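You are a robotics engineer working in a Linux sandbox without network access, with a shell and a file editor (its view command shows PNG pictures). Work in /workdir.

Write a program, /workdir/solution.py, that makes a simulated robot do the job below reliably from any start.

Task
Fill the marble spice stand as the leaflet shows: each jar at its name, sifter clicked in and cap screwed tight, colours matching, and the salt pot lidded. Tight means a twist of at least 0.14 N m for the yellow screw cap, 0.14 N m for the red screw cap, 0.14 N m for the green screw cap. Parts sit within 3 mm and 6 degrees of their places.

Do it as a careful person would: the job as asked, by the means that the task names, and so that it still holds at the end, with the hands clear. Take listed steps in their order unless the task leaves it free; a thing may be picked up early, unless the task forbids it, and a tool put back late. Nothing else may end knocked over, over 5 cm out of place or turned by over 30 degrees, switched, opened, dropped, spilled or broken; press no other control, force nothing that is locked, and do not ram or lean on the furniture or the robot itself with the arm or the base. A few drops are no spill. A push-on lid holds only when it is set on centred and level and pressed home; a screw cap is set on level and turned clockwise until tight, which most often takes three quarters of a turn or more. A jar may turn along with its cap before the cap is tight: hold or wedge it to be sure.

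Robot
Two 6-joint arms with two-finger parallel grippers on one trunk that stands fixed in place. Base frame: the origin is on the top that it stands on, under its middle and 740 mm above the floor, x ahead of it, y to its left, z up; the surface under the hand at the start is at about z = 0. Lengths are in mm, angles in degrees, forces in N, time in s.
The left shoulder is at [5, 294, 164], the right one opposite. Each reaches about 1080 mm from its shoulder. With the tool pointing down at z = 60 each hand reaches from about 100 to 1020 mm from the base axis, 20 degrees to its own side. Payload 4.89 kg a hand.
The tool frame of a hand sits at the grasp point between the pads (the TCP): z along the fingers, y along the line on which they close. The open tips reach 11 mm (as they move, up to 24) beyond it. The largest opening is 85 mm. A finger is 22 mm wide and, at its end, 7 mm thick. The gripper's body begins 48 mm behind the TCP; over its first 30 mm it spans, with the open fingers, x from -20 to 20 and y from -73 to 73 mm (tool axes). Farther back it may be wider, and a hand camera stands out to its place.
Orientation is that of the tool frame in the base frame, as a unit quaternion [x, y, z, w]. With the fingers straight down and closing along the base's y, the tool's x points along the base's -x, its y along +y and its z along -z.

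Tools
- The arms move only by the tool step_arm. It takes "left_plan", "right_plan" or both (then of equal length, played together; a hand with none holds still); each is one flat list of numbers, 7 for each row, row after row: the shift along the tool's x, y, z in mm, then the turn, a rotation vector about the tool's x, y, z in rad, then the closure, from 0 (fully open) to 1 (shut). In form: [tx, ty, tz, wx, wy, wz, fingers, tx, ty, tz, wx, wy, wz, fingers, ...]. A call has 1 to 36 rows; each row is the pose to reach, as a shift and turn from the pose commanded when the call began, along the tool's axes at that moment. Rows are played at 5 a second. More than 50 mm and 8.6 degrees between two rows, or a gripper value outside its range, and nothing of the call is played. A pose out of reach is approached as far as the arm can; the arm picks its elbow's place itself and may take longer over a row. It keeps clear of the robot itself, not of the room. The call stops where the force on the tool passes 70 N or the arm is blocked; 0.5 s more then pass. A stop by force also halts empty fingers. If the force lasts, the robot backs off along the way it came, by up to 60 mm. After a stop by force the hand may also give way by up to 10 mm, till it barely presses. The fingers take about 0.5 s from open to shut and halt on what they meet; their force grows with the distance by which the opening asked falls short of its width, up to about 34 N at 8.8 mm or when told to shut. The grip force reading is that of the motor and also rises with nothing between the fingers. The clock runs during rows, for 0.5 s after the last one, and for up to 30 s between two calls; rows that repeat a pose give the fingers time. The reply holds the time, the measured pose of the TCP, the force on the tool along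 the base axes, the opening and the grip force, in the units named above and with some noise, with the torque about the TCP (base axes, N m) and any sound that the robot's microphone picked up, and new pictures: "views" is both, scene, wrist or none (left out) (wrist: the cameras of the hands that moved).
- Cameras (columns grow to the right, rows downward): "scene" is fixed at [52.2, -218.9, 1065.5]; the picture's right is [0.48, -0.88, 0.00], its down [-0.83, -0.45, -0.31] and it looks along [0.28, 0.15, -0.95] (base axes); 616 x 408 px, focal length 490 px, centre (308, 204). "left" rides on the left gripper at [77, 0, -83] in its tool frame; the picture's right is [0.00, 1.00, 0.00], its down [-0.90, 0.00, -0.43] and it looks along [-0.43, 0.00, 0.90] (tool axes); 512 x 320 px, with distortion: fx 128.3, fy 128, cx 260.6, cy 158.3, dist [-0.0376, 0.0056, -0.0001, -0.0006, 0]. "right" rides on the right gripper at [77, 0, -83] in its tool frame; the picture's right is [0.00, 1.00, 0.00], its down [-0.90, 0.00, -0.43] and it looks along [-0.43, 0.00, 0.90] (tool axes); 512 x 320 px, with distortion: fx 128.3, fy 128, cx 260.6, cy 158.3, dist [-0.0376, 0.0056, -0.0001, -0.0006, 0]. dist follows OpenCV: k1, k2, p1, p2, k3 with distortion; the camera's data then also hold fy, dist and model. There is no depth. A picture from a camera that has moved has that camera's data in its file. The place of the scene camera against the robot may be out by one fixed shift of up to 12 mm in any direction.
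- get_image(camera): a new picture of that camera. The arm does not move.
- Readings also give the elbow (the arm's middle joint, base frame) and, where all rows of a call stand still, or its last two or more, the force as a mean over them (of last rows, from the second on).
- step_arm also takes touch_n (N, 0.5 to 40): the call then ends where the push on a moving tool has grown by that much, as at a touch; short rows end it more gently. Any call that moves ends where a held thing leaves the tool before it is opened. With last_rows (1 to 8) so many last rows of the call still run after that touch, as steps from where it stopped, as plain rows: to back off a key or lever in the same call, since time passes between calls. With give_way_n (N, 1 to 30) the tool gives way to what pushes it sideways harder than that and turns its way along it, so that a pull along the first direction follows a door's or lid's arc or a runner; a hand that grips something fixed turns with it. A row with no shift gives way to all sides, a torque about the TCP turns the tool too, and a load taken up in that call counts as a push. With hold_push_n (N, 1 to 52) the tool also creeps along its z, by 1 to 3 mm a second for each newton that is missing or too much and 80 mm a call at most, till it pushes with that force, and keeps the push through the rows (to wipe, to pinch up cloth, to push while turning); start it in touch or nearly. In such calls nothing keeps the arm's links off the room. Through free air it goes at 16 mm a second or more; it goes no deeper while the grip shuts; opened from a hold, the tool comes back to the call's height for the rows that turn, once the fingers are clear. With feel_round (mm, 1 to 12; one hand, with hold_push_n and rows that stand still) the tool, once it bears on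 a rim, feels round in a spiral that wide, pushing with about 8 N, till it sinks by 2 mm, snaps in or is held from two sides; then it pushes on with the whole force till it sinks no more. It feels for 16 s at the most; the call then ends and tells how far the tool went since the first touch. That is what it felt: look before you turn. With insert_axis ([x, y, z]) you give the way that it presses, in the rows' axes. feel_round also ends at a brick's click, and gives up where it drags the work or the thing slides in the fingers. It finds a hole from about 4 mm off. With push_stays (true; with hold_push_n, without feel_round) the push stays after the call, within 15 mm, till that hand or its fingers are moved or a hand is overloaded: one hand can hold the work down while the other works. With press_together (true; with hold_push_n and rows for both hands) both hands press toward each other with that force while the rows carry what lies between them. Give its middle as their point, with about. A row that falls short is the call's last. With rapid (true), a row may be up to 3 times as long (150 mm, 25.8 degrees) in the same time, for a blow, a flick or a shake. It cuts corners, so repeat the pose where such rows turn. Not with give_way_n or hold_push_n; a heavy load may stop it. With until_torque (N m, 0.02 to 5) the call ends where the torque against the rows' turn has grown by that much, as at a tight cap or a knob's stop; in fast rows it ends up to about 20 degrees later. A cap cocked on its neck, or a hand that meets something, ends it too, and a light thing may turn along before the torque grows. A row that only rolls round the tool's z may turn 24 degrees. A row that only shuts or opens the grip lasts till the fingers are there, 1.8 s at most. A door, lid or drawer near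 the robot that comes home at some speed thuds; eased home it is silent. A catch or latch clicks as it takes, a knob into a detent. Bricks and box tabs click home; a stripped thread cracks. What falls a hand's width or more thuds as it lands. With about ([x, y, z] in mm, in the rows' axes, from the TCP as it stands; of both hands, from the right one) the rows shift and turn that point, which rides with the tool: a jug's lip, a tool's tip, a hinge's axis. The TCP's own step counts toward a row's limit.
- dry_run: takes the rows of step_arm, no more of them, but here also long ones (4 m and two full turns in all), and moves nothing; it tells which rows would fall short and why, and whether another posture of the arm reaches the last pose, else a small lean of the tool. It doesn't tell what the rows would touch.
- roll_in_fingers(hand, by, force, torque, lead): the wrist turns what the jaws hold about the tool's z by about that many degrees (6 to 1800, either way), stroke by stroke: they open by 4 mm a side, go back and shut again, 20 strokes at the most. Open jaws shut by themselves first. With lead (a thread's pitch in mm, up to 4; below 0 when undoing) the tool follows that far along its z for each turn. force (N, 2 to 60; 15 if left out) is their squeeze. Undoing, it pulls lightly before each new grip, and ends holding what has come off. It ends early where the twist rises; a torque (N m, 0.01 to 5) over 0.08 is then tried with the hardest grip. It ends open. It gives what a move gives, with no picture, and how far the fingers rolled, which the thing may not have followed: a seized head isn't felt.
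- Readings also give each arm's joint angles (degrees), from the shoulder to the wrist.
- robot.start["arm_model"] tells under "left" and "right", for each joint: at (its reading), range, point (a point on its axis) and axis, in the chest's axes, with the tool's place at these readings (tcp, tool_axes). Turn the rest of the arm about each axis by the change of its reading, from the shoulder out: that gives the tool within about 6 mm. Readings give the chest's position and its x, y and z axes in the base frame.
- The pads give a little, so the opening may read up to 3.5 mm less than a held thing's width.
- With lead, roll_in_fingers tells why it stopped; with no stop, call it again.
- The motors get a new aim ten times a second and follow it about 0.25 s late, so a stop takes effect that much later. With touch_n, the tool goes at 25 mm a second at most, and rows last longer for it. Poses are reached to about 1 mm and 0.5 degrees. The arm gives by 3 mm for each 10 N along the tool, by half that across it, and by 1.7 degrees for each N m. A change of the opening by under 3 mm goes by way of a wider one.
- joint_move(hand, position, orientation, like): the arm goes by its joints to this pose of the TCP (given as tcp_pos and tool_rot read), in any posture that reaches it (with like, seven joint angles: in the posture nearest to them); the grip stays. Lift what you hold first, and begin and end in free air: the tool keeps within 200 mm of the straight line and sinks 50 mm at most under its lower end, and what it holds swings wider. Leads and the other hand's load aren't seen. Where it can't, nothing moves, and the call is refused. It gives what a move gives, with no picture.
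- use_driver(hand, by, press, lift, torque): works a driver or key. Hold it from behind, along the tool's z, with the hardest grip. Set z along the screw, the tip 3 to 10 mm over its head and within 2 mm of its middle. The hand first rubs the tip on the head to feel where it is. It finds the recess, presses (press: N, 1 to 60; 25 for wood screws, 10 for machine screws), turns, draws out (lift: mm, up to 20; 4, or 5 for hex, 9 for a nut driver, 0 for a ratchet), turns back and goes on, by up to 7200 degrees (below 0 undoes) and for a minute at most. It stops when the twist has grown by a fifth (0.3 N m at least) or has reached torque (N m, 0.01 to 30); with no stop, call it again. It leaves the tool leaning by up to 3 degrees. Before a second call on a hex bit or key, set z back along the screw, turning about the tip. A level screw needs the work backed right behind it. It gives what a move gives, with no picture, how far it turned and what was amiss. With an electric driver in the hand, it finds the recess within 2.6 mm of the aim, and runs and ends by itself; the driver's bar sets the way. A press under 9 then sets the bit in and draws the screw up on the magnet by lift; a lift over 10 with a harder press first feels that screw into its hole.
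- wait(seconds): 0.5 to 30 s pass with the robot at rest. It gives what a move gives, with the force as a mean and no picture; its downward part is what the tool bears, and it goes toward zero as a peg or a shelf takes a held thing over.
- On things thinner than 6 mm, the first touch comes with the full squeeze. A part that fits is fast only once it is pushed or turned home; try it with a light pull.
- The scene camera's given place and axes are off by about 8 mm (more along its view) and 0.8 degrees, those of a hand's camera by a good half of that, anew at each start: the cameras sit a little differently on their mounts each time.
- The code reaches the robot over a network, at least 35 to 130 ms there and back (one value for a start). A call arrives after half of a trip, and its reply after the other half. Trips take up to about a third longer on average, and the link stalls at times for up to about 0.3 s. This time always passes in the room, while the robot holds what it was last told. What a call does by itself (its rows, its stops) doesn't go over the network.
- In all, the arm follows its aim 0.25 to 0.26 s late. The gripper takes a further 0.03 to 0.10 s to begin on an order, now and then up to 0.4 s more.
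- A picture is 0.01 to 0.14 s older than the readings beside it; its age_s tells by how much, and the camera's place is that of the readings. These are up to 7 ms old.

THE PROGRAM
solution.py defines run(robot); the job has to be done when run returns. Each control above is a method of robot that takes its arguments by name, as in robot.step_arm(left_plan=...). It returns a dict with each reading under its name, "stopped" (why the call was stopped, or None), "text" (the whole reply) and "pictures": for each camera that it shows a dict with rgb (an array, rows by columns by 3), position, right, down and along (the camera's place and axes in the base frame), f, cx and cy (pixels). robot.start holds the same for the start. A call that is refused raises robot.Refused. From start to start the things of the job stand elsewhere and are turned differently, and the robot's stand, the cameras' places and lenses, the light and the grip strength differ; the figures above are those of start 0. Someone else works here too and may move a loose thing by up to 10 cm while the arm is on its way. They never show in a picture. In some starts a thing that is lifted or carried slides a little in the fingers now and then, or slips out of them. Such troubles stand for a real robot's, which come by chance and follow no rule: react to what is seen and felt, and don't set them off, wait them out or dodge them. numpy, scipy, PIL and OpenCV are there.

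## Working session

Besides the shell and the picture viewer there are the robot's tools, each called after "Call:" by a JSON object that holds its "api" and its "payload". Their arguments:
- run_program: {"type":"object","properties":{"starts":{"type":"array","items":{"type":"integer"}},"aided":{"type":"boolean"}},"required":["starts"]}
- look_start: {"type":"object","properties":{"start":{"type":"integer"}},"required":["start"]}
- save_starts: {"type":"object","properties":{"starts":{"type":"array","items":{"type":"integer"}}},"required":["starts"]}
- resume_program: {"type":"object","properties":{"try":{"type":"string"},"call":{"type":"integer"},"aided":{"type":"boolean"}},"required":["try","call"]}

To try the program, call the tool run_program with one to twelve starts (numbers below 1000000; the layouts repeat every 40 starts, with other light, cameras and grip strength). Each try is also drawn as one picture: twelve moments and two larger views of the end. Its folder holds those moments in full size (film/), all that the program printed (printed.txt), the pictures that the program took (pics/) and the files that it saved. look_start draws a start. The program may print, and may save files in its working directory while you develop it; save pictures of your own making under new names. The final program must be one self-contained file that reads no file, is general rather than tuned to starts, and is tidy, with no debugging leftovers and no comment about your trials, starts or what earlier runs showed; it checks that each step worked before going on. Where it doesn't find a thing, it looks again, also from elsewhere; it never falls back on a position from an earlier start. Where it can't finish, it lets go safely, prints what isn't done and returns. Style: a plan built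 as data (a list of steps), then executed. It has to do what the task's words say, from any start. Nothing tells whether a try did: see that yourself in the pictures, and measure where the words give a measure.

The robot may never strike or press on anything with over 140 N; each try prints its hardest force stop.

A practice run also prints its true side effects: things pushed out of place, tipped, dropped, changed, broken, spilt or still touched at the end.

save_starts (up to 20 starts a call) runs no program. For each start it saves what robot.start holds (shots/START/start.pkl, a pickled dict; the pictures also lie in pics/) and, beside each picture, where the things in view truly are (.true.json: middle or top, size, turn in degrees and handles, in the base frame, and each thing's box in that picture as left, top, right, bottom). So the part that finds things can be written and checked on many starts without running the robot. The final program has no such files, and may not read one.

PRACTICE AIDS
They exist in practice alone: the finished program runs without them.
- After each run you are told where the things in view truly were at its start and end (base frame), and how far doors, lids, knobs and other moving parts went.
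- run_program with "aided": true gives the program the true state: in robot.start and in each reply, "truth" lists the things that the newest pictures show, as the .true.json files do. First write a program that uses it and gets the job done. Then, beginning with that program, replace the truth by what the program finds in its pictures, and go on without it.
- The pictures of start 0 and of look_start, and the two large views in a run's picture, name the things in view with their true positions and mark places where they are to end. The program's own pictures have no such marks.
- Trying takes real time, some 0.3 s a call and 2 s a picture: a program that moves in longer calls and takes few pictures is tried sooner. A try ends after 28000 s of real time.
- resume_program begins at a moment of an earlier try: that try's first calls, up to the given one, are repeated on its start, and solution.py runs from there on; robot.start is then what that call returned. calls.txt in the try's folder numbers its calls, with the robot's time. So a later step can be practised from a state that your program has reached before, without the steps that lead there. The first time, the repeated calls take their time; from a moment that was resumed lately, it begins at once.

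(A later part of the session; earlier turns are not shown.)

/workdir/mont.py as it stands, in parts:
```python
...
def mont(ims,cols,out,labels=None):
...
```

View /workdir/runs/042_start487/film.png

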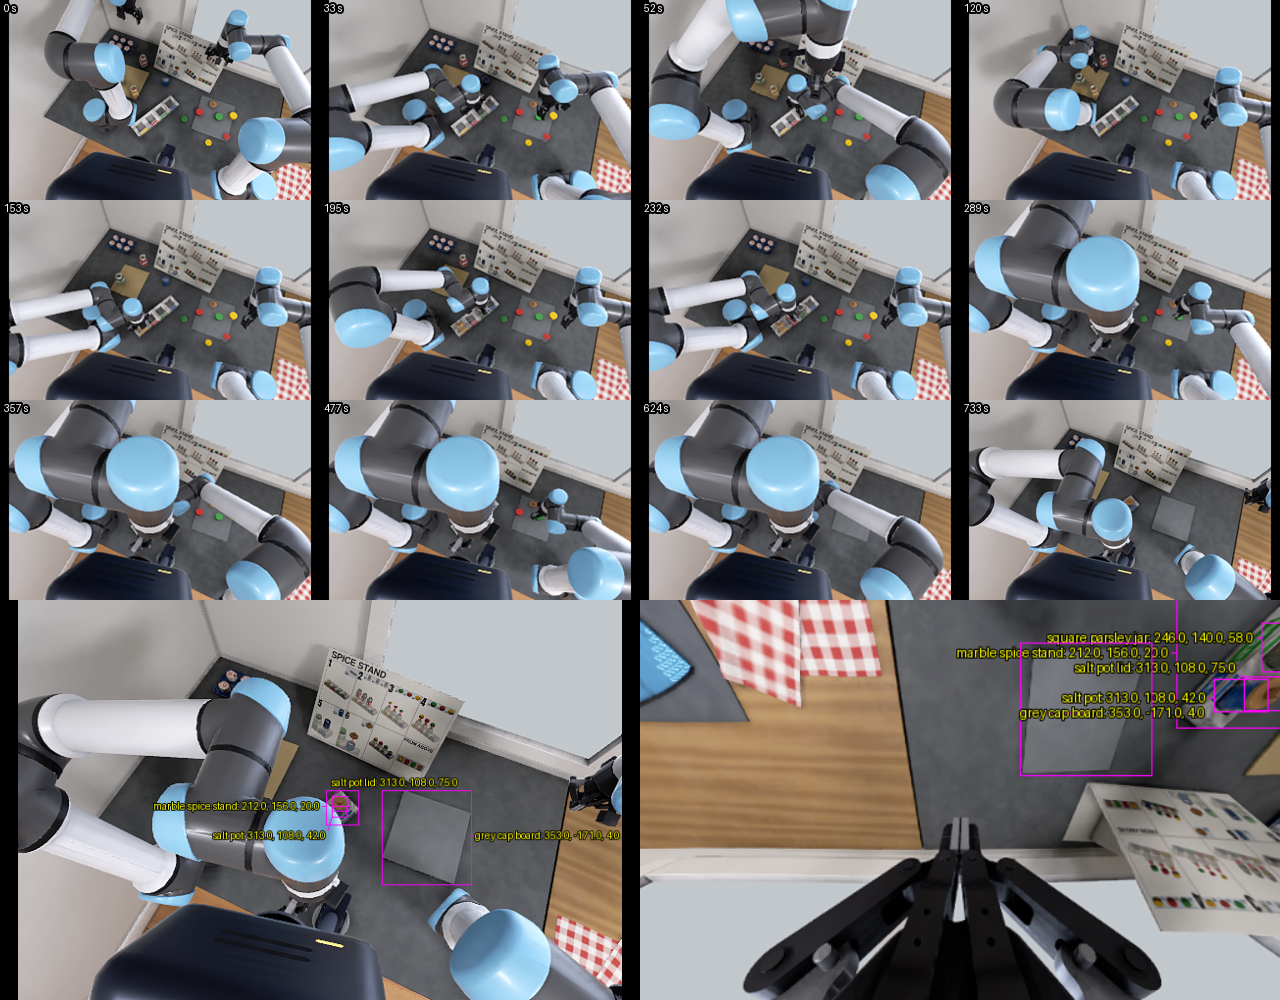

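```bash
cd /workdir && cp -r src src_042; cat src/70_grasp.py src/80_skills.py src/90_plan.py
```

```text
# --------------------------------------------------------------------- picking up and setting down

# A grasp is a hand, a grip, the opening to come with, the tool's pose and the part's pose in it.
Grasp = namedtuple('Grasp', 'hand grip opening pose hold')

OWN_GROUND = 265.0      # this near to its base an arm is in the way of the other one
EASY_REACH = 760.0
NEAREST_TIPS = {64: 82.0, 58: 89.0, 50: 96.0}   # how near to a base the tips get at each lean
LEANS = [0] + [side * lean for lean in (15, 30, 40, 50, 60, 70) for side in (1, -1)]
CROSSWISE = [side * lean for lean in (75, 90, 105, 120, 135) for side in (1, -1)]
FROM_BELOW = [side * lean for lean in (130, 140) for side in (1, -1)]


def holding(grip, lean):
    """The pose in the tool of a part gripped with the fingers leaning so far from its axis.

    In a shallow grip, leaning fingers bear near their lower corner.  None if too little bears.
    """
    angle, aside = np.radians(abs(lean)), grip.aside * np.sign(lean)
    drop = grip.depth + 2.6 - (11 - abs(aside)) * np.sin(angle)
    depth = min(grip.depth, drop / max(abs(np.cos(angle)), 0.01))
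    axes = pointing_down(0, lean)
    place = Z * grip.height - axes @ (aside, 0, tip_reach(grip.width) - depth)
    return inverse(make_pose(place, axes)) if depth > 1.8 else None


def holdings(part, grips, leans):
    """Each grip, lean and hold in which the pads bear on the grip and nothing else touches."""
    for grip, lean in itertools.product(grips, leans):
        hold = holding(grip, lean)
        if hold is not None:
            body = Solids(part.solids(hold))
            if (body.gaps(finger_balls(grip.width)).min() > -1
                    and body.gaps(knuckle_balls(grip.width)).min() > 2):
                yield grip, lean, hold


def standoff(part, hold):
    """How far the fingers must go back to be well clear of a part held thus."""
    return tip_reach(0) - apply(hold, part.corners())[:, 2].min() + 12


def spun(pose, yaw):
    return pose @ make_pose(axes=turn(Z, yaw))


def yaw_of(pose):
    return heading(np.cross(pose[:3, 1], Z))


def awkwardness(hand, pose, obstacles):
    """A cost for bending the wrist and for coming near to things; infinite if out of reach."""
    posture = hand.posture_at(pose)
    if not hand.clear([posture], obstacles, 2):
        return np.inf
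    yaw = wrapped(yaw_of(pose) - hand.bearing_of(pose[:3, 3]))
    return (abs(yaw) / 90 + ((180 - tilt_of(pose)) / 45) ** 2
            + max(16 - posture.room_gap(obstacles), 0) / 5 + max(12 - posture.self_gap(), 0) / 5)


def above_ground(room, pose, narrow, wide):
    """Whether the corners of the finger tips stay off counter and boards between two openings."""
    corners = apply(pose, [(x, side * (width / 2 + out), tip_reach(width))
                           for width in np.linspace(narrow, wide, 4)
                           for x in (-11, 11) for side in (-1, 1) for out in (0, 7.5)])
    return np.all(corners[:, 2] > room.ground(corners, 3) + 0.8)


def way_in(hand, pose, back):
    return [hand.raised(backed(pose, back)), backed(pose, back), pose]


def grasps(hands, part, grips, leans):
    """The possible grasps with these hands, grips and leans, the best first.

    A part that is seen to lie flat on the counter overrules a board supposed to be under it.
    """
    room, options = hands[0].room, []
    obstacles = room.obstacles([part, *room.under(part)])
    sunk = Z * part.flat * max(room.ground(part.middle[None])[0] - part.pose[2, 3], 0)
    for (rank, hand), (grip, lean, hold), slack in itertools.product(
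            enumerate(hands), holdings(part, grips, leans), (24, 12)):
        opening = grip.width + slack
        for yaw in range(0, 360, grip.step):
            pose = spun(part.pose, yaw) @ inverse(hold)
            if (abs(pose[2, 1]) < 0.4
                    and above_ground(room, shifted(pose, sunk), grip.width, opening)):
                repeats = sum(np.exp(-rows_needed(pose, old) / 4) for old in part.tried)
                cost = (awkwardness(hand.supposing(opening), pose, obstacles) + 2 * rank
                        + 2 * grips.index(grip) + (lean / 45) ** 2 + 6 * abs(pose[2, 1])
                        + (24 - slack) / 6 + 3 * repeats)
                options += [(cost, Grasp(hand, grip, opening, pose, hold))] * int(cost < np.inf)
    for _, grasp in sorted(options, key=lambda option: option[0]):
        hand = grasp.hand.supposing(grasp.opening)
        laden = hand.supposing(grasp.grip.width, part, grasp.hold)
        way = way_in(hand, grasp.pose, standoff(part, grasp.hold))
        if (hand.can_pass(way, obstacles) and hand.has_room(way)
                and laden.can_pass([way[1], laden.raised(way[1])], obstacles, -2)):
            yield grasp


def seat_pose(hand, part, grip, hold):
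    """The best pose for the tool to bring the part, held thus, to its seat; None if none works."""
    room = hand.room
    obstacles = room.obstacles([part, *room.stack(part)])
    laden, bare = hand.supposing(grip.width, part, hold), hand.supposing(grip.width + 12)
    poses = [spun(room.seat(part), yaw) @ inverse(hold) for yaw in range(0, 360, grip.step)]
    costs = np.array([awkwardness(bare, pose, obstacles) for pose in poses])
    if part.kind is CAP:
        costs = np.max([np.roll(costs, steps) for steps in range(-6, 7)], axis=0) + costs / 10
    for cost, pose in sorted(zip(costs, poses), key=lambda option: option[0]):
        if cost < np.inf and bare.can_pass([laden.raised(pose), pose], obstacles):
            return pose
    return None


def free_spots(hand, part):
    """Level places with room around them and in easy reach, the nearest to the part first."""
    room = hand.room
    points = grid(range(220, 541, 20), range(-480, 481, 20), 0).reshape(-1, 3)
    points[:, 2] = room.ground(points)
    gaps = room.obstacles([part]).gaps(np.c_[points + 12 * Z, np.zeros(len(points))])
    distances = np.linalg.norm((points - part.middle)[:, :2], axis=1)
    own, other = hand.distance_to(points), hand.other.distance_to(points)
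    handy = (np.minimum(own, other) > OWN_GROUND + 10) & (own < EASY_REACH)
    off_edges = np.abs(room.beside_boards(points) - 6) > 40
    good = (gaps > 55) & off_edges & handy & (distances > 40)
    chosen = []
    for point in points[good][np.argsort((distances - 4 * np.minimum(gaps, 100))[good])]:
        if all(np.linalg.norm(point - other) > 50 for other in chosen):
            chosen.append(point)
    return chosen[:12]


def rest_pose(hand, part, grip, hold, tilt=0):
    """A pose for the tool that puts the part, held thus, on a free spot; None if none works.

    With a tilt of 90 the part is laid down, so that it is easy to raise from there.
    """
    room = hand.room
    obstacles, back = room.obstacles([part]), standoff(part, hold)
    laden, bare = hand.supposing(grip.width, part, hold), hand.supposing(grip.width + 16)
    for spot in free_spots(hand, part):
        options = []
        for yaw, spin in itertools.product(range(0, 360, 30), (0, 180) if tilt else [0]):
            axes = turn(Z, yaw) @ turn(Y, tilt) @ turn(Z, spin)
            rest = make_pose(spot - axes[:, 2] * part.height / 2, axes)
            rest = shifted(rest, Z * (spot[2] - part.lowest(rest)))
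            cost = awkwardness(bare, rest @ inverse(hold), obstacles)
            if tilt:
                raising = spun(rest, spin) @ inverse(holding(grip, 45))
                cost += min(awkwardness(h.supposing(grip.width + 24), raising, obstacles)
                            for h in hand.rig.hands)
            options.append((cost, rest @ inverse(hold)))
        for cost, pose in sorted(options, key=lambda option: option[0]):
            way = way_in(bare, pose, back)
            if (cost < np.inf and above_ground(room, pose, grip.width, bare.width)
                    and bare.can_pass(way, obstacles, 6) and bare.has_room(way)
                    and laden.can_pass([laden.raised(pose), pose], obstacles, 6)):
                return pose
    return None


def take(part, grasp):
    """Close the fingers on the part, checking on the way that it is still there."""
    hand, room, back = grasp.hand, grasp.hand.room, standoff(part, grasp.hold)
    part.tried.append(grasp.pose)
    hand.set_fingers(grasp.opening)
    top, before, pose = way_in(hand, grasp.pose, back)
    hand.travel(top, [before, pose])
    hand.lower(before)
    expected = grasp.pose @ grasp.hold
    view = View(hand)
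    seen, agreed = track_part(view, room, part, expected)
    aside = np.cross((seen - expected)[:3, 3], unit(part.middle - view.eye))
    if agreed < 0.4 or np.linalg.norm(aside) > 4.5:
        raise Trouble(f'the {part.name} is not where it was')
    part.pose = seen if part.flat else expected
    pose = part.pose @ inverse(grasp.hold)
    hand.settle(backed(pose, back))
    hand.lower(pose)
    hand.settle(pose)
    hand.set_fingers(0)
    if abs(hand.width - grasp.grip.width) > 3:
        raise Trouble(f'the fingers have not closed on the {part.name} as they should')
    hand.load, hand.grip, hand.hold = part, grasp.grip, inverse(hand.pose) @ part.pose
    hand.hold[1, 3] -= apply(hand.hold, Z * grasp.grip.height)[1]


def check_hold(hand, view):
    """Follow the load if it has slid down in the fingers, and a jar also if it has swung round."""
    part, grip, view = hand.load, hand.grip, view.of_load()
    down, pivot = unit(-view.tool[2, :3] * [1, 0, 1]), apply(hand.hold, Z * grip.height)

    def slides(swing):
        swung = make_pose(pivot, turn(Y, swing)) @ shifted(hand.hold, -pivot)
        holds = np.array([shifted(swung, down * slide)
                          for slide in np.arange(part.height - grip.height + grip.depth)])
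        return holds, likeness([view], part_sketch(part), view.tool @ holds)

    holds, alike = slides(0)
    unmoved = alike[0]
    if part.kind is JAR and alike.max() < FAINT_LIKENESS:
        best = max(map(slides, range(-45, 46, 3)), key=lambda option: option[1].max())
        holds, alike = best if best[1].max() > CLEAR_LIKENESS else (holds, alike)
    if alike.max() > unmoved + 0.2:
        agreed = [agreement([view], partial(part_edges, part), pose) for pose in view.tool @ holds]
        hand.hold = holds[np.argmax(alike + agreed)]


def release(hand, slack=12):
    hand.load.pose, hand.load = hand.pose @ hand.hold, None
    hand.set_fingers(hand.grip.width + slack)


def set_down_here(hand):
    """Lower the load till it rests on something, and let go of it."""
    back = standoff(hand.load, hand.hold)
    hand.feel(shifted(hand.pose, Z * (-35 - hand.underside(hand.pose))), 3, shift=2)
    release(hand, 16)
    hand.withdraw(back)


def set_down(hand):
    """Put the load on a free, level spot, upright if it can be done, and let go of it."""
    part = hand.load
    check_hold(hand, View(hand))
    poses = (rest_pose(hand, part, hand.grip, hand.hold, tilt) for tilt in (0, 90))
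    pose = next((pose for pose in poses if pose is not None), None)
    if pose is None:
        raise Trouble(f'there is no place to set the {part.name} down')
    hand.travel(hand.raised(pose), way_in(hand, pose, standoff(part, hand.hold)))
    if hand.feel(shifted(pose, Z * 14)):
        spot = apply(pose @ hand.hold, Z * part.height / 2) * [1, 1, 0]
        hand.room.touched.append(rod(spot, spot + Z * 30, 30))
        raise Trouble('something stands on the spot that seemed free')
    set_down_here(hand)


def handlings(part):
    """Grips, leans and destination for each way to handle the part, the most direct first."""
    main = part.kind.grips[:1]
    if part.flat:
        yield main, [0], seat_pose
    if tilt_of(part.pose) < 45:
        yield part.kind.grips, LEANS, rest_pose
    elif tilt_of(part.pose) > 150 and part.kind.name in UPSIDE_DOWN_GRIPS:
        yield [UPSIDE_DOWN_GRIPS[part.kind.name]], FROM_BELOW, partial(rest_pose, tilt=90)
    else:
        yield main, LEANS, rest_pose
        yield part.kind.grips, CROSSWISE, partial(rest_pose, tilt=90)


def choose_grasp(rig, part):
    """A grasp, or None, and whether it serves for the seat.

    A hand keeps away from the other one's base if it can.
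    """
    both = hands_by_nearness(rig, part.middle)
    for hands in [both] if both[0].distance_to(part.middle) > OWN_GROUND else [both[:1], both[1:]]:
        for grips, leans, destination in handlings(part):
            useless = set()
            for grasp in grasps(hands, part, grips, leans):
                key = grasp.hand, grasp.hold.tobytes()
                if key not in useless:
                    if destination(grasp.hand, part, grasp.grip, grasp.hold) is not None:
                        return grasp, destination is seat_pose
                    useless.add(key)
    return None, False


def draw_out(rig, part):
    """Pinch a part that is too near to an arm's base, and draw it outward.

    The robot lets its fingers come that near only if they stay just above the counter.
    """
    hand = hands_by_nearness(rig, part.middle)[0]
    obstacles, ahead = rig.room.obstacles([part]), hand.bearing_of(part.middle)
    for lean, yaw in itertools.product(NEAREST_TIPS, sorted(range(-50, 51, 10), key=abs)):
        axes, outward = pointing_down(ahead + yaw, -lean), turn(Z, ahead + yaw) @ X
        short = max(NEAREST_TIPS[lean] - hand.distance_to(part.middle), -4)
        width = np.ptp(apply(part.pose, part.corners()) @ axes[:, 1])
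        bare = hand.supposing(min(width + 12, OPEN))
        tip = part.middle * [1, 1, 0] + short * outward + 1.2 * Z
        pose = make_pose(tip - axes @ (-11, 0, tip_reach(min(width, OPEN))), axes)
        entry, drawn = shifted(pose, 36 * outward), shifted(part.pose, 36 * outward)
        way = way_in(bare, entry, 8)
        if (width < OPEN - 6 and bare.can_pass(way, obstacles, -4)
                and above_ground(rig.room, entry, width, bare.width)
                and obstacles.gaps(place_balls(drawn, part.balls())).min() > 4
                and hand.reach(way[0], [*way, pose])):
            hand.set_fingers(bare.width)
            hand.lower(way[1])
            hand.settle(entry)
            hand.feel(pose, shift=4)
            hand.set_fingers(0)
            hand.slide(entry, 4)
            hand.set_fingers(bare.width)
            hand.withdraw(8)
            part.pose = drawn
            return
    raise Trouble(f'the {part.name} is out of reach')


# ------------------------------------------------------------------------------- fitting the parts

TIGHT = 0.25            # N m
THREAD_PITCH = 3.0


def look_at_seat(hand, part, yaw):
    """Look straight down on the part's seat, following the stand if it has been moved."""
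    room = hand.room
    for _ in range(3):
        seat = apply(room.seat(part), Z * part.height * part.fitted)
        point = np.r_[seat[:2], max(seat[2] + 10, STAND_TOP)]
        yaw_here = wrapped(yaw - hand.bearing_of(point))
        view = look_at([hand], point, Vantage(yaw_here + 180, 20, CRUISE + 10, yaw_here),
                       ['stand', part, *room.stack(part)])
        if view and track_stand([view], room, room.stand):
            return view
        find_stand(hand)
    raise Trouble('the stand does not show as it should')


def note_play(view, room, vessel):
    """Measure how a jar or pot sits in its pocket; tells whether it shows there."""
    pose, agreed = track_part(view, room, vessel, room.seat(vessel))
    play = room.play[vessel.pocket] + difference(room.seat(vessel), pose)[:3]
    if agreed < 0.35 or np.linalg.norm(play) > 3:
        return False
    room.play[vessel.pocket] = play
    room.place_stand(room.stand)
    return True


def lower_onto_seat(hand):
    """Lower the load till it rests on its seat, feeling round for the way in if it catches."""
    room, part, kind = hand.room, hand.load, hand.load.kind
    check_hold(hand, View(hand))
    for _ in range(3):
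        pose = seat_pose(hand, part, hand.grip, hand.hold)
        if pose is None:
            break
        view = look_at_seat(hand, part, yaw_of(pose))
        check_hold(hand, view)
        if len(room.stack(part)) == 1:
            note_play(view, room, room.stack(part)[0])
        pose = seat_pose(hand, part, hand.grip, hand.hold)
        if pose is None:
            break
        hand.travel(hand.raised(pose, max(CRUISE, kind.seat + kind.lead_in + 15)))
        hover = shifted(pose, Z * (kind.lead_in + 5))
        if not hand.feel(hover):
            hand.settle(hover)
            touched = hand.feel(shifted(pose, Z * -12), 7, shift=3)
            if touched and hand.pose[2, 3] - pose[2, 3] > kind.resting:
                hand.play([hand.pose], hold_push_n=10, feel_round=3)
            if touched and hand.pose[2, 3] - pose[2, 3] <= kind.resting:
                return
        hand.withdraw()
    raise Trouble(f'the {part.name} does not go onto its seat')


def is_seated(room, part):
    offset = inverse(room.seat(part)) @ part.pose
    x, y, z = offset[:3, 3]
    return np.hypot(x, y) < 3 and abs(z) < part.kind.resting and tilt_of(offset) < 5


def seated_grasp(rig, part):
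    """A grasp for a part that rests on its seat already, or None."""
    grip, proud = part.kind.grips[0], part.pose[2, 3] - part.kind.seat
    for hand in hands_by_nearness(rig, part.middle):
        pose = seat_pose(hand, part, grip, holding(grip, 0))
        if pose is not None:
            pose = shifted(pose, Z * max(proud, 0))
            return Grasp(hand, grip, grip.width + 12, pose, holding(grip, 0))
    return None


def set_on(rig, part):
    """Bring the part onto its seat; gives the hand, which still holds it there.

    A part that leans, lies or is hard to get at is first stood on a free spot.  A sifter or cap
    that is on its jar already is not lifted, since the jar might come along.
    """
    for _ in range(6):
        find(rig, part)
        grasp = part.kind in (SIFTER, CAP) and is_seated(rig.room, part) and seated_grasp(rig, part)
        if grasp:
            take(part, grasp)
            return grasp.hand
        grasp, direct = choose_grasp(rig, part)
        if grasp is None:
            draw_out(rig, part)
            continue
        take(part, grasp)
        grasp.hand.withdraw(standoff(part, grasp.hold))
        if direct:
            lower_onto_seat(grasp.hand)
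            return grasp.hand
        set_down(grasp.hand)
    raise Trouble(f'the {part.name} will not stand level')


def press(hand, part, force):
    """Press on the part with shut fingers; gives how far it then stands proud of its seat."""
    top = apply(hand.room.seat(part), Z * (part.height + tip_reach(0)))
    pose = make_pose(top, pointing_down(yaw_of(hand.pose)))
    hand.slide(shifted(pose, Z * 14))
    hand.set_fingers(0)
    hand.settle(shifted(pose, Z * 14))
    hand.feel(shifted(pose, Z * (-6 - force / 2)), force, shift=2)
    proud = hand.pose[2, 3] - pose[2, 3]
    hand.withdraw()
    return proud


def roll(hand, degrees):
    """Turn the cap between the fingers; tells whether it became tight."""
    reply = hand.rig.call('roll_in_fingers', hand=hand.side, by=degrees, force=25,
                          torque=TIGHT if degrees > 0 else 4 * TIGHT,
                          lead=THREAD_PITCH * np.sign(degrees))
    return 'torque asked for' in str(reply['stopped'])


def stand_in_pocket(rig, part):
    """Stand a jar or the pot in its pocket, and see that it is there."""
    hand = set_on(rig, part)
    release(hand)
    hand.withdraw()
    part.fitted = True
    view = look_at_seat(hand, part, yaw_of(hand.pose))
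    if not (note_play(view, rig.room, part) or inspect(rig, part) and is_seated(rig.room, part)):
        raise Trouble(f'the {part.name} does not show in its pocket')


def click_in(rig, part):
    """Press a sifter into its jar's neck; it must go all the way in and not pop out again."""
    hand = set_on(rig, part)
    release(hand)
    proud = press(hand, part, 15)
    if rig.last_sound().endswith('pop') or abs(proud) > 1.2:
        raise Trouble(f'the {part.name} has not clicked in')


def screw_tight(rig, part):
    """Screw a cap on till the twist is reached, and feel that it has gone all the way down."""
    hand = set_on(rig, part)
    grip_pose = hand.pose
    tight = roll(hand, 900) or roll(hand, 360)
    part.pose, hand.load, hand.opening = rig.room.seat(part), None, hand.width
    proud = press(hand, part, 6)
    if tight and proud > 1.5:
        unscrew(hand, part, grip_pose)
        raise Trouble(f'the {part.name} has jammed on its neck')
    if not tight or proud < -2.5:
        raise Trouble(f'the {part.name} is not tight')


def unscrew(hand, part, pose):
    """Undo a cap; the hand ends holding it if it has come off."""
    hand.set_fingers(hand.grip.width + 16)
    hand.lower(pose)
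    roll(hand, -720)
    if abs(hand.width - hand.grip.width) < 3:
        hand.load, hand.opening = part, 0.0
    else:
        hand.opening = hand.width


def press_home(rig, part):
    """Press the lid onto the pot, and see that it sits down and centred."""
    hand = set_on(rig, part)
    release(hand)
    if abs(press(hand, part, 30)) > 1.5:
        raise Trouble(f'the {part.name} is not home')
    room = rig.room
    view = look_at_seat(hand, part, yaw_of(hand.pose))
    part.pose, agreed = track_part(view, room, part, room.seat(part), room.stack(part))
    offset = apply(inverse(room.stand), part.middle) - X * POCKETS[part.pocket]
    if agreed > GOOD_SUPPORT and np.hypot(*offset[:2]) > 2.3:
        raise Trouble(f'the {part.name} is not centred')


def free_hand(hand, put_away, back):
    """Bring the hand, empty, to cruising height."""
    if hand.load:
        hand.withdraw()
        put_away(hand)
    if hand.opening == 0 and hand.width > 2:
        hand.set_fingers(hand.width + 14)
    if hand.underside(hand.pose) < CRUISE - 5:
        hand.withdraw(back)


def clear_hands(rig):
    """Let go of what is held, on a free spot if it can be done, and take both hands home."""
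    for put_away, back in ((set_down, 15), (set_down, 0), (set_down_here, 0)):
        try:
            for hand in rig.hands:
                free_hand(hand, put_away, back)
            rig.go_home()
            return
        except Trouble as trouble:
            print(trouble)


# ------------------------------------------------------------------------------------- the plan

# A step is a panel of the leaflet; the parts of one panel may be fitted in any order.
Step = namedtuple('Step', 'skill parts')

ROUNDS, ATTEMPTS = 2, 3
PLAN = [
    Step(stand_in_pocket, ['turmeric jar', 'paprika jar', 'parsley jar']),
    Step(click_in, ['yellow sifter', 'red sifter', 'green sifter']),
    Step(screw_tight, ['yellow cap', 'red cap', 'green cap']),
    Step(stand_in_pocket, ['salt pot']),
    Step(press_home, ['salt pot lid']),
]


def attempt(rig, skill, part):
    """Try once to fit the part; if that goes wrong, say why and free the hands."""
    try:
        skill(rig, part)
        part.fitted, part.pose = True, rig.room.seat(part)
    except Trouble as trouble:
        part.fitted = False
        print(f'{part.name}: {trouble}')
        clear_hands(rig)


def carry_out(rig, step):
    """Fit the step's parts, beginning with those that are most in the way of an arm."""
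    def elbow_room(part):
        return 0 if part.pose is None else min(hand.distance_to(part.middle) for hand in rig.hands)

    parts = sorted((rig.room.parts[name] for name in step.parts), key=elbow_room)
    for _ in range(ROUNDS):
        for part, _ in itertools.product(parts, range(ATTEMPTS)):
            if not part.fitted:
                attempt(rig, step.skill, part)
        if all(part.fitted for part in parts):
            return
        place_furniture(survey(rig, MIDDLE + SIDES), rig.room)
    raise Trouble('the later steps cannot be taken')


def run(robot):
    """Do the job, and tell what is left undone."""
    rig = Rig(robot)
    try:
        get_bearings(rig)
        for step in PLAN:
            carry_out(rig, step)
    except Trouble as trouble:
        print(trouble)
    clear_hands(rig)
    undone = [part.name for part in rig.room.parts.values() if not part.fitted]
    print(f'Not done: {", ".join(undone)}' if undone else 'The spice stand is filled.')
```

```bash
cd /workdir && tail -12 runs/042_start487/calls.txt | cut -c1-200; ls runs/042_start487/pics | tail -8; ls runs/042_start487; sed -n 165,283p src/30_hand.py; cat dev/pics.py
```

```text
364 716.3 s step_arm
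365 717.2 s step_arm
366 718.6 s step_arm
367 719.6 s step_arm
368 720.5 s step_arm
369 721.5 s step_arm
370 722.5 s step_arm
371 726.1 s step_arm
372 727.2 s step_arm
373 728.5 s step_arm
374 728.6 s get_image
375 733.3 s step_arm
388_right.json
388_right.png
395_right.json
395_right.png
398_right.json
398_right.png
413_right.json
413_right.png
calls.txt
film
film.png
pics
printed.txt
solution.py
            up = self.postures_to(self.pose, self.raised(self.pose, height))
            down, over = self.postures_to(top, goal), self.posture_at(top)
            if over and free(down, 2, 0):
                legs.append(([here] + (up if free(up, -2, -3) else []), [over] + down))
        perches = [None, *self.perches(), *self.perches([280])]
        for perch, (up, down) in itertools.product(perches, legs):
            stops = [up[-1], perch, down[0]] if perch else [up[-1], down[0]]
            gap = min(TRAVEL_GAP, *(p.room_gap(obstacles) - 2 for p in (up[-1], down[0])))
            spare = min(TRAVEL_GAP, *(p.self_gap() - 1 for p in (up[-1], down[0])))
            if all(free(self.swing(stops, step), gap, spare) for step in (20, 3)):
                yield [*up, *self.swing(stops, 1.5), *down[1:]]

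    def refuges(self, postures, margin=0.0):
        """Postures that leave room for the other arm in all of these; None stands for staying."""
        def gap(mine):
            return min(p.gap_to(mine) for p in postures)

        here, obstacles = self.posture, self.room.obstacles([self.load])
        if gap(here) > margin:
            return [None]
        gaps = {perch: gap(perch) for perch in self.perches() if self.clear([perch], obstacles, 12)}
        return sorted((perch for perch in gaps if gaps[perch] > margin), key=lambda perch:
                      np.abs(perch.joints - here.joints)[:3].sum() - 4 * min(gaps[perch], 80))

    def has_room(self, poses):
        """Whether the other arm could keep well away from this one at all of these poses."""
        return bool(self.other.refuges([self.posture_at(pose) for pose in poses], 15))

    def follow(self, way):
        self.play(thinned([posture.tool for posture in way]))

    def retire(self, perch):
        """Go to the perch if that can be done with the other arm where it is."""
        way = next(self.routes(perch.tool, self.other.posture), None)
        if way:
            self.follow(way)
        return way is not None

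    def give_way(self, postures):
        """Leave room for the other arm in all of these postures; tells whether that worked."""
        return any(perch is None or self.retire(perch) for perch in self.refuges(postures)[:6])

    def claim(self, poses):
        """Have the other arm leave room for this one at all of these poses."""
        postures = [posture for posture in map(self.posture_at, poses) if posture]
        if postures and not self.other.give_way(postures):
            raise Trouble(f'the {self.other.side} arm cannot get out of the way')

    def play(self, poses, **options):
        """Run the tool through poses.  Gives the last reply; only a touch may end it early."""
        while True:
            here = self.pose
            rows = [difference(here, pose) for pose in poses[:CALL_ROWS]]
            rows = list(itertools.takewhile(lambda r: np.linalg.norm(r[3:]) < CALL_TURN, rows))
            plan = [float(number) for row in rows + rows[-1:]
                    for number in (*row[:3], *np.radians(row[3:]), 1 - self.opening / OPEN)]
            reply = self.rig.call('step_arm', **{f'{self.side}_plan': plan}, **options)
            if self.load and self.width < self.grip.width - 6:
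                part, self.load = self.load, None
                part.pose, part.flat = self.room.landing(part, self.pose @ self.hold), False
                raise Trouble(f'the {part.name} has left the fingers')
            if options and (reply['stopped'] or len(rows) == len(poses)):
                return reply
            if reply['stopped'] or rows_needed(self.pose, poses[len(rows) - 1]) > 0.4:
                raise Trouble(f'the {self.side} arm was held up: {reply["stopped"]}')
            poses = poses[len(rows):]
            if not poses:
                return reply

    def reach(self, goal, onward=()):
        """Go to goal if there is a clear way, with room made for the poses that follow it."""
        ahead = [posture for posture in map(self.posture_at, onward) if posture]
        for way in itertools.islice(self.routes(goal), 5):
            if self.other.give_way(way[::-3] + ahead):
                self.follow(way)
                return True
        return False

    def travel(self, goal, onward=()):
        """Go to goal, by way of both arms' homes if they block each other."""
        if not self.reach(goal, onward):
            self.rig.go_home()
            if not self.reach(goal, onward):
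                raise Trouble(f'there is no clear way for the {self.side} hand')

    def slide(self, goal, shift=ROW_SHIFT, **options):
        """Go straight to goal."""
        self.claim(straight(self.pose, goal, 20))
        return self.play(straight(self.pose, goal, shift), **options)

    def settle(self, goal):
        """Go straight to goal and correct what is left of the way."""
        for _ in range(4):
            self.slide(goal)
            step = difference(self.pose, goal)
            if np.linalg.norm(step[:2]) < 0.7 and np.linalg.norm(step[3:]) < 0.5:
                return

    def feel(self, goal, force=5.0, shift=ROW_SHIFT):
        """Go slowly toward goal; tells whether something was touched on the way."""
        return bool(self.slide(goal, shift, touch_n=force)['stopped'])

    def lower(self, goal):
        if self.feel(goal):
            raise Trouble(f'the {self.side} hand has touched something on its way down')

    def withdraw(self, back=0.0):
        """Go back along the fingers and then up to cruising height."""
        poses = [self.pose, backed(self.pose, back)]
        poses.append(self.raised(poses[-1]))
        poses = straight(*poses[:2], 15) + straight(*poses[1:])
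        self.claim(poses)
        self.play(poses)

    def set_fingers(self, opening):
        self.opening = float(np.clip(opening, 0, OPEN))
        self.play([self.pose] * 2)


exec(open('/workdir/dev/data.py').read())
import json
from PIL import Image
def from_pics(run,limit=None):
    """views rebuilt from the pictures of a plain run (other arm unknown, put at home)"""
    F=sorted(f for f in glob.glob(f'/workdir/runs/{run}/pics/*.png') if 'scene' not in f and '/000_' not in f)[:limit]
    def pic(f):
        p=json.load(open(f[:-3]+'json')); p={k:np.array(v) if isinstance(v,list) else v for k,v in p.items()}; p['rgb']=np.array(Image.open(f).convert('RGB')); return p
    st=pickle.load(open('/workdir/shots/0/start.pkl','rb')); st['pictures']={s:pic(f'/workdir/runs/{run}/pics/000_{s}.png') for s in('left','right')}
    r=Rep(st); rig=Rig(r); V=[]
    for h in rig.hands: r.put(h.side,next(h.perches()).tool)
    for f in F:
        p=pic(f); side=f.split('_')[-1][:-4]; h=getattr(rig,side)
        R=Rotation.from_matrix(np.c_[p['right'],p['down'],p['along']]@np.linalg.inv(CAMERA_AXES)).as_matrix()
        r.put(side,make_pose(p['position']-R@CAMERA,R)); rig.reading.update(r.st); r.pic=p
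        v=View(h); v.name=f.split('/')[-1]; V.append(v)
    return rig,V
def cal(rig,V):
    room=rig.room; room.stand,_=search_stand(V[:8]); ob=room.obstacles(['stand'])
    for h in rig.hands: room.stand=calibrate(h,[v for v in V[:14] if v.side==h.side],room.stand,ob)
def top(V,z=BOARD_TOP,f=None):
    P=grid(range(680,-20,-2),range(700,-700,-2),z)
    if f: return mosaic(V,P,f)
    return np.dstack([mosaic(V,P,lambda v:v.rgb[...,c]/v.counter_grey()[c]*90) for c in range(3)]).clip(0,255).astype(np.uint8)
def outline(im,pose,half,c):
    Q=apply(pose,[(a*half[0],b*half[1],0) for a,b in((1,1),(1,-1),(-1,-1),(-1,1))])
    cv2.polylines(im,[np.c_[(700-Q[:,1])/2,(680-Q[:,0])/2].astype(np.int32)],True,c,1)
```

View /workdir/runs/042_start488/film.png

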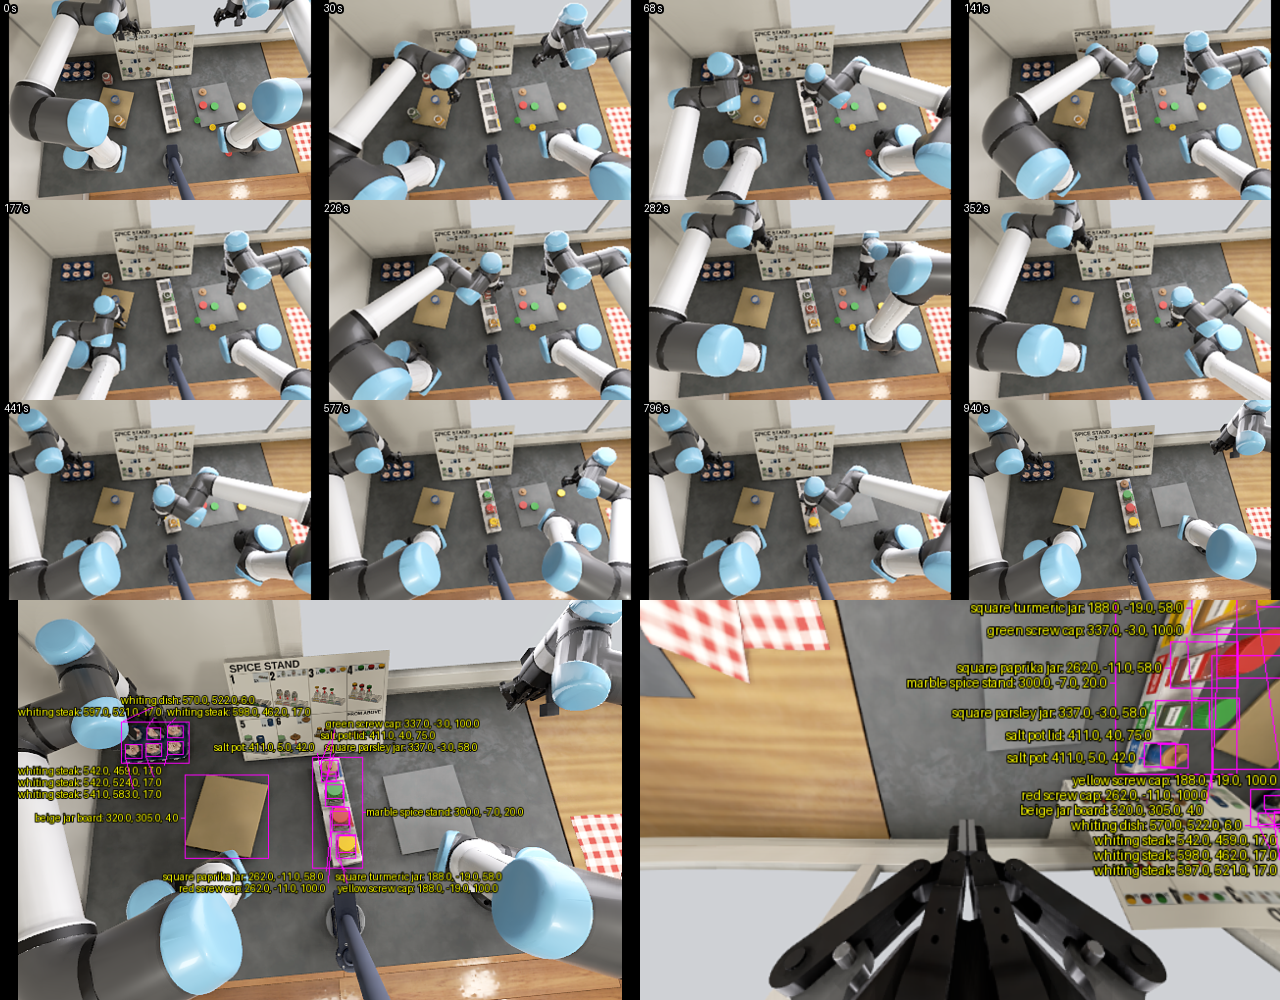

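```bash
cd /workdir && ls runs/042_start487/pics/*.png | tr '\n' ' ' | sed 's#runs/042_start487/pics/##g'; echo; ls runs/042_start488/pics/*.png | tr '\n' ' ' | sed 's#runs/042_start488/pics/##g'; echo; grep -n get_image runs/042_start488/calls.txt | awk '$2>330 && $2<450' | tr '\n' ';'; cat mont.py
```

```text
000_left.png 000_right.png 000_scene.png 007_left.png 009_left.png 012_left.png 014_left.png 016_right.png 019_right.png 021_right.png 023_right.png 026_left.png 028_left.png 031_left.png 035_right.png 037_right.png 040_right.png 043_left.png 045_left.png 048_left.png 050_right.png 053_right.png 055_right.png 058_left.png 060_left.png 062_left.png 067_left.png 076_left.png 079_left.png 088_left.png 091_left.png 093_left.png 095_left.png 100_left.png 108_left.png 110_left.png 119_left.png 121_left.png 123_left.png 126_left.png 130_left.png 137_left.png 139_left.png 149_left.png 151_right.png 154_right.png 156_right.png 160_right.png 167_right.png 170_right.png 183_right.png 186_right.png 188_right.png 192_right.png 204_right.png 206_right.png 219_right.png 221_right.png 223_right.png 228_right.png 235_right.png 237_right.png 250_right.png 252_right.png 255_right.png 259_right.png 266_right.png 269_right.png 285_right.png 287_right.png 289_right.png 293_right.png 300_right.png 302_right.png 315_right.png 317_right.png 319_right.png 323_right.png 332_right.png 334_right.png 350_left.png 352_left.png 354_left.png 358_left.png 365_left.png 367_left.png 376_left.png 379_right.png 381_right.png 383_right.png 388_right.png 395_right.png 398_right.png 413_right.png 
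000_left.png 000_right.png 000_scene.png 007_left.png 009_left.png 012_left.png 014_left.png 016_right.png 019_right.png 021_right.png 023_right.png 027_left.png 030_left.png 032_left.png 036_right.png 039_right.png 041_right.png 044_left.png 046_left.png 048_left.png 051_right.png 053_right.png 055_right.png 058_left.png 060_left.png 062_left.png 067_left.png 075_left.png 078_left.png 091_left.png 093_left.png 095_left.png 097_left.png 102_left.png 109_left.png 111_left.png 120_left.png 123_left.png 125_left.png 127_left.png 132_left.png 139_left.png 142_left.png 153_left.png 155_right.png 157_right.png 159_right.png 164_right.png 172_right.png 181_right.png 183_right.png 185_right.png 190_right.png 196_right.png 198_right.png 212_right.png 214_right.png 216_right.png 221_right.png 228_right.png 230_right.png 233_right.png 243_right.png 245_right.png 247_right.png 252_right.png 258_right.png 266_right.png 268_right.png 270_right.png 274_right.png 280_right.png 283_right.png 297_right.png 299_right.png 301_right.png 306_right.png 313_right.png 321_right.png 323_right.png 325_right.png 329_right.png 336_right.png 338_right.png 352_right.png 354_right.png 356_right.png 361_right.png 368_right.png 375_right.png 377_right.png 379_right.png 384_right.png 391_right.png 393_right.png 408_right.png 410_right.png 412_right.png 416_right.png 425_right.png 427_right.png 442_right.png 444_right.png 446_right.png 450_right.png 458_right.png 460_right.png 477_left.png 479_left.png 481_left.png 485_left.png 491_left.png 494_left.png 503_left.png 506_right.png 508_right.png 510_right.png 514_right.png 521_right.png 523_right.png 536_right.png 
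193:193 339.0 s get_image;200:200 346.9 s get_image;202:202 349.6 s get_image;204:204 352.2 s get_image;213:213 381.1 s get_image;215:215 383.1 s get_image;217:217 384.9 s get_image;221:221 393.6 s get_image;227:227 400.6 s get_image;234:234 415.6 s get_image;236:236 417.8 s get_image;238:238 419.7 s get_image;242:242 429.7 s get_image;248:248 436.4 s get_image;250:250 441.0 s get_image;import sys,pickle,numpy as np,cv2
from PIL import Image
def mont(ims,cols,out,labels=None):
    h=max(i.shape[0] for i in ims);w=max(i.shape[1] for i in ims)
    rows=(len(ims)+cols-1)//cols
    M=np.zeros((rows*h,cols*w,3),np.uint8)
    for k,i in enumerate(ims):
        i=np.ascontiguousarray(i).copy()
        if labels: cv2.putText(i,str(labels[k]),(4,16),0,0.55,(255,255,0),2)
        M[k//cols*h:k//cols*h+i.shape[0],k%cols*w:k%cols*w+i.shape[1]]=i
    Image.fromarray(M).save(out)
if __name__=='__main__':
    for a in (0,10):
        ims=[pickle.load(open(f'shots/{s}/start.pkl','rb'))['pictures']['scene']['rgb'] for s in range(a,a+10)]
        mont(ims,3,f'v/m{a}.png',list(range(a,a+10)))
```

```bash
cd /workdir && python3 -c "
from mont import *
L=[('487',n) for n in ('269_right','334_right','413_right')]+[('488',n) for n in ('216_right','221_right','228_right','233_right','243_right','258_right')]
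mont([np.array(Image.open(f'runs/042_start{s}/pics/{n}.png').convert('RGB')) for s,n in L],3,'v/a.png',[s+' '+n for s,n in L])
"; sed -n 190,214p runs/042_start488/calls.txt | tr '\n' ';'
```

```text
190 332.5 s step_arm;191 334.6 s step_arm;192 338.9 s step_arm;193 339.0 s get_image;194 340.0 s step_arm;195 340.9 s step_arm;196 342.8 s step_arm;197 343.8 s step_arm;198 345.1 s step_arm;199 346.9 s step_arm;200 346.9 s get_image;201 349.5 s step_arm;202 349.6 s get_image;203 352.2 s step_arm;204 352.2 s get_image;205 354.8 s step_arm;206 362.3 s step_arm;207 368.6 s step_arm;208 370.0 s step_arm;209 371.7 s step_arm;210 374.1 s step_arm;211 377.2 s step_arm;212 381.0 s step_arm;213 381.1 s get_image;214 383.1 s step_arm;
```

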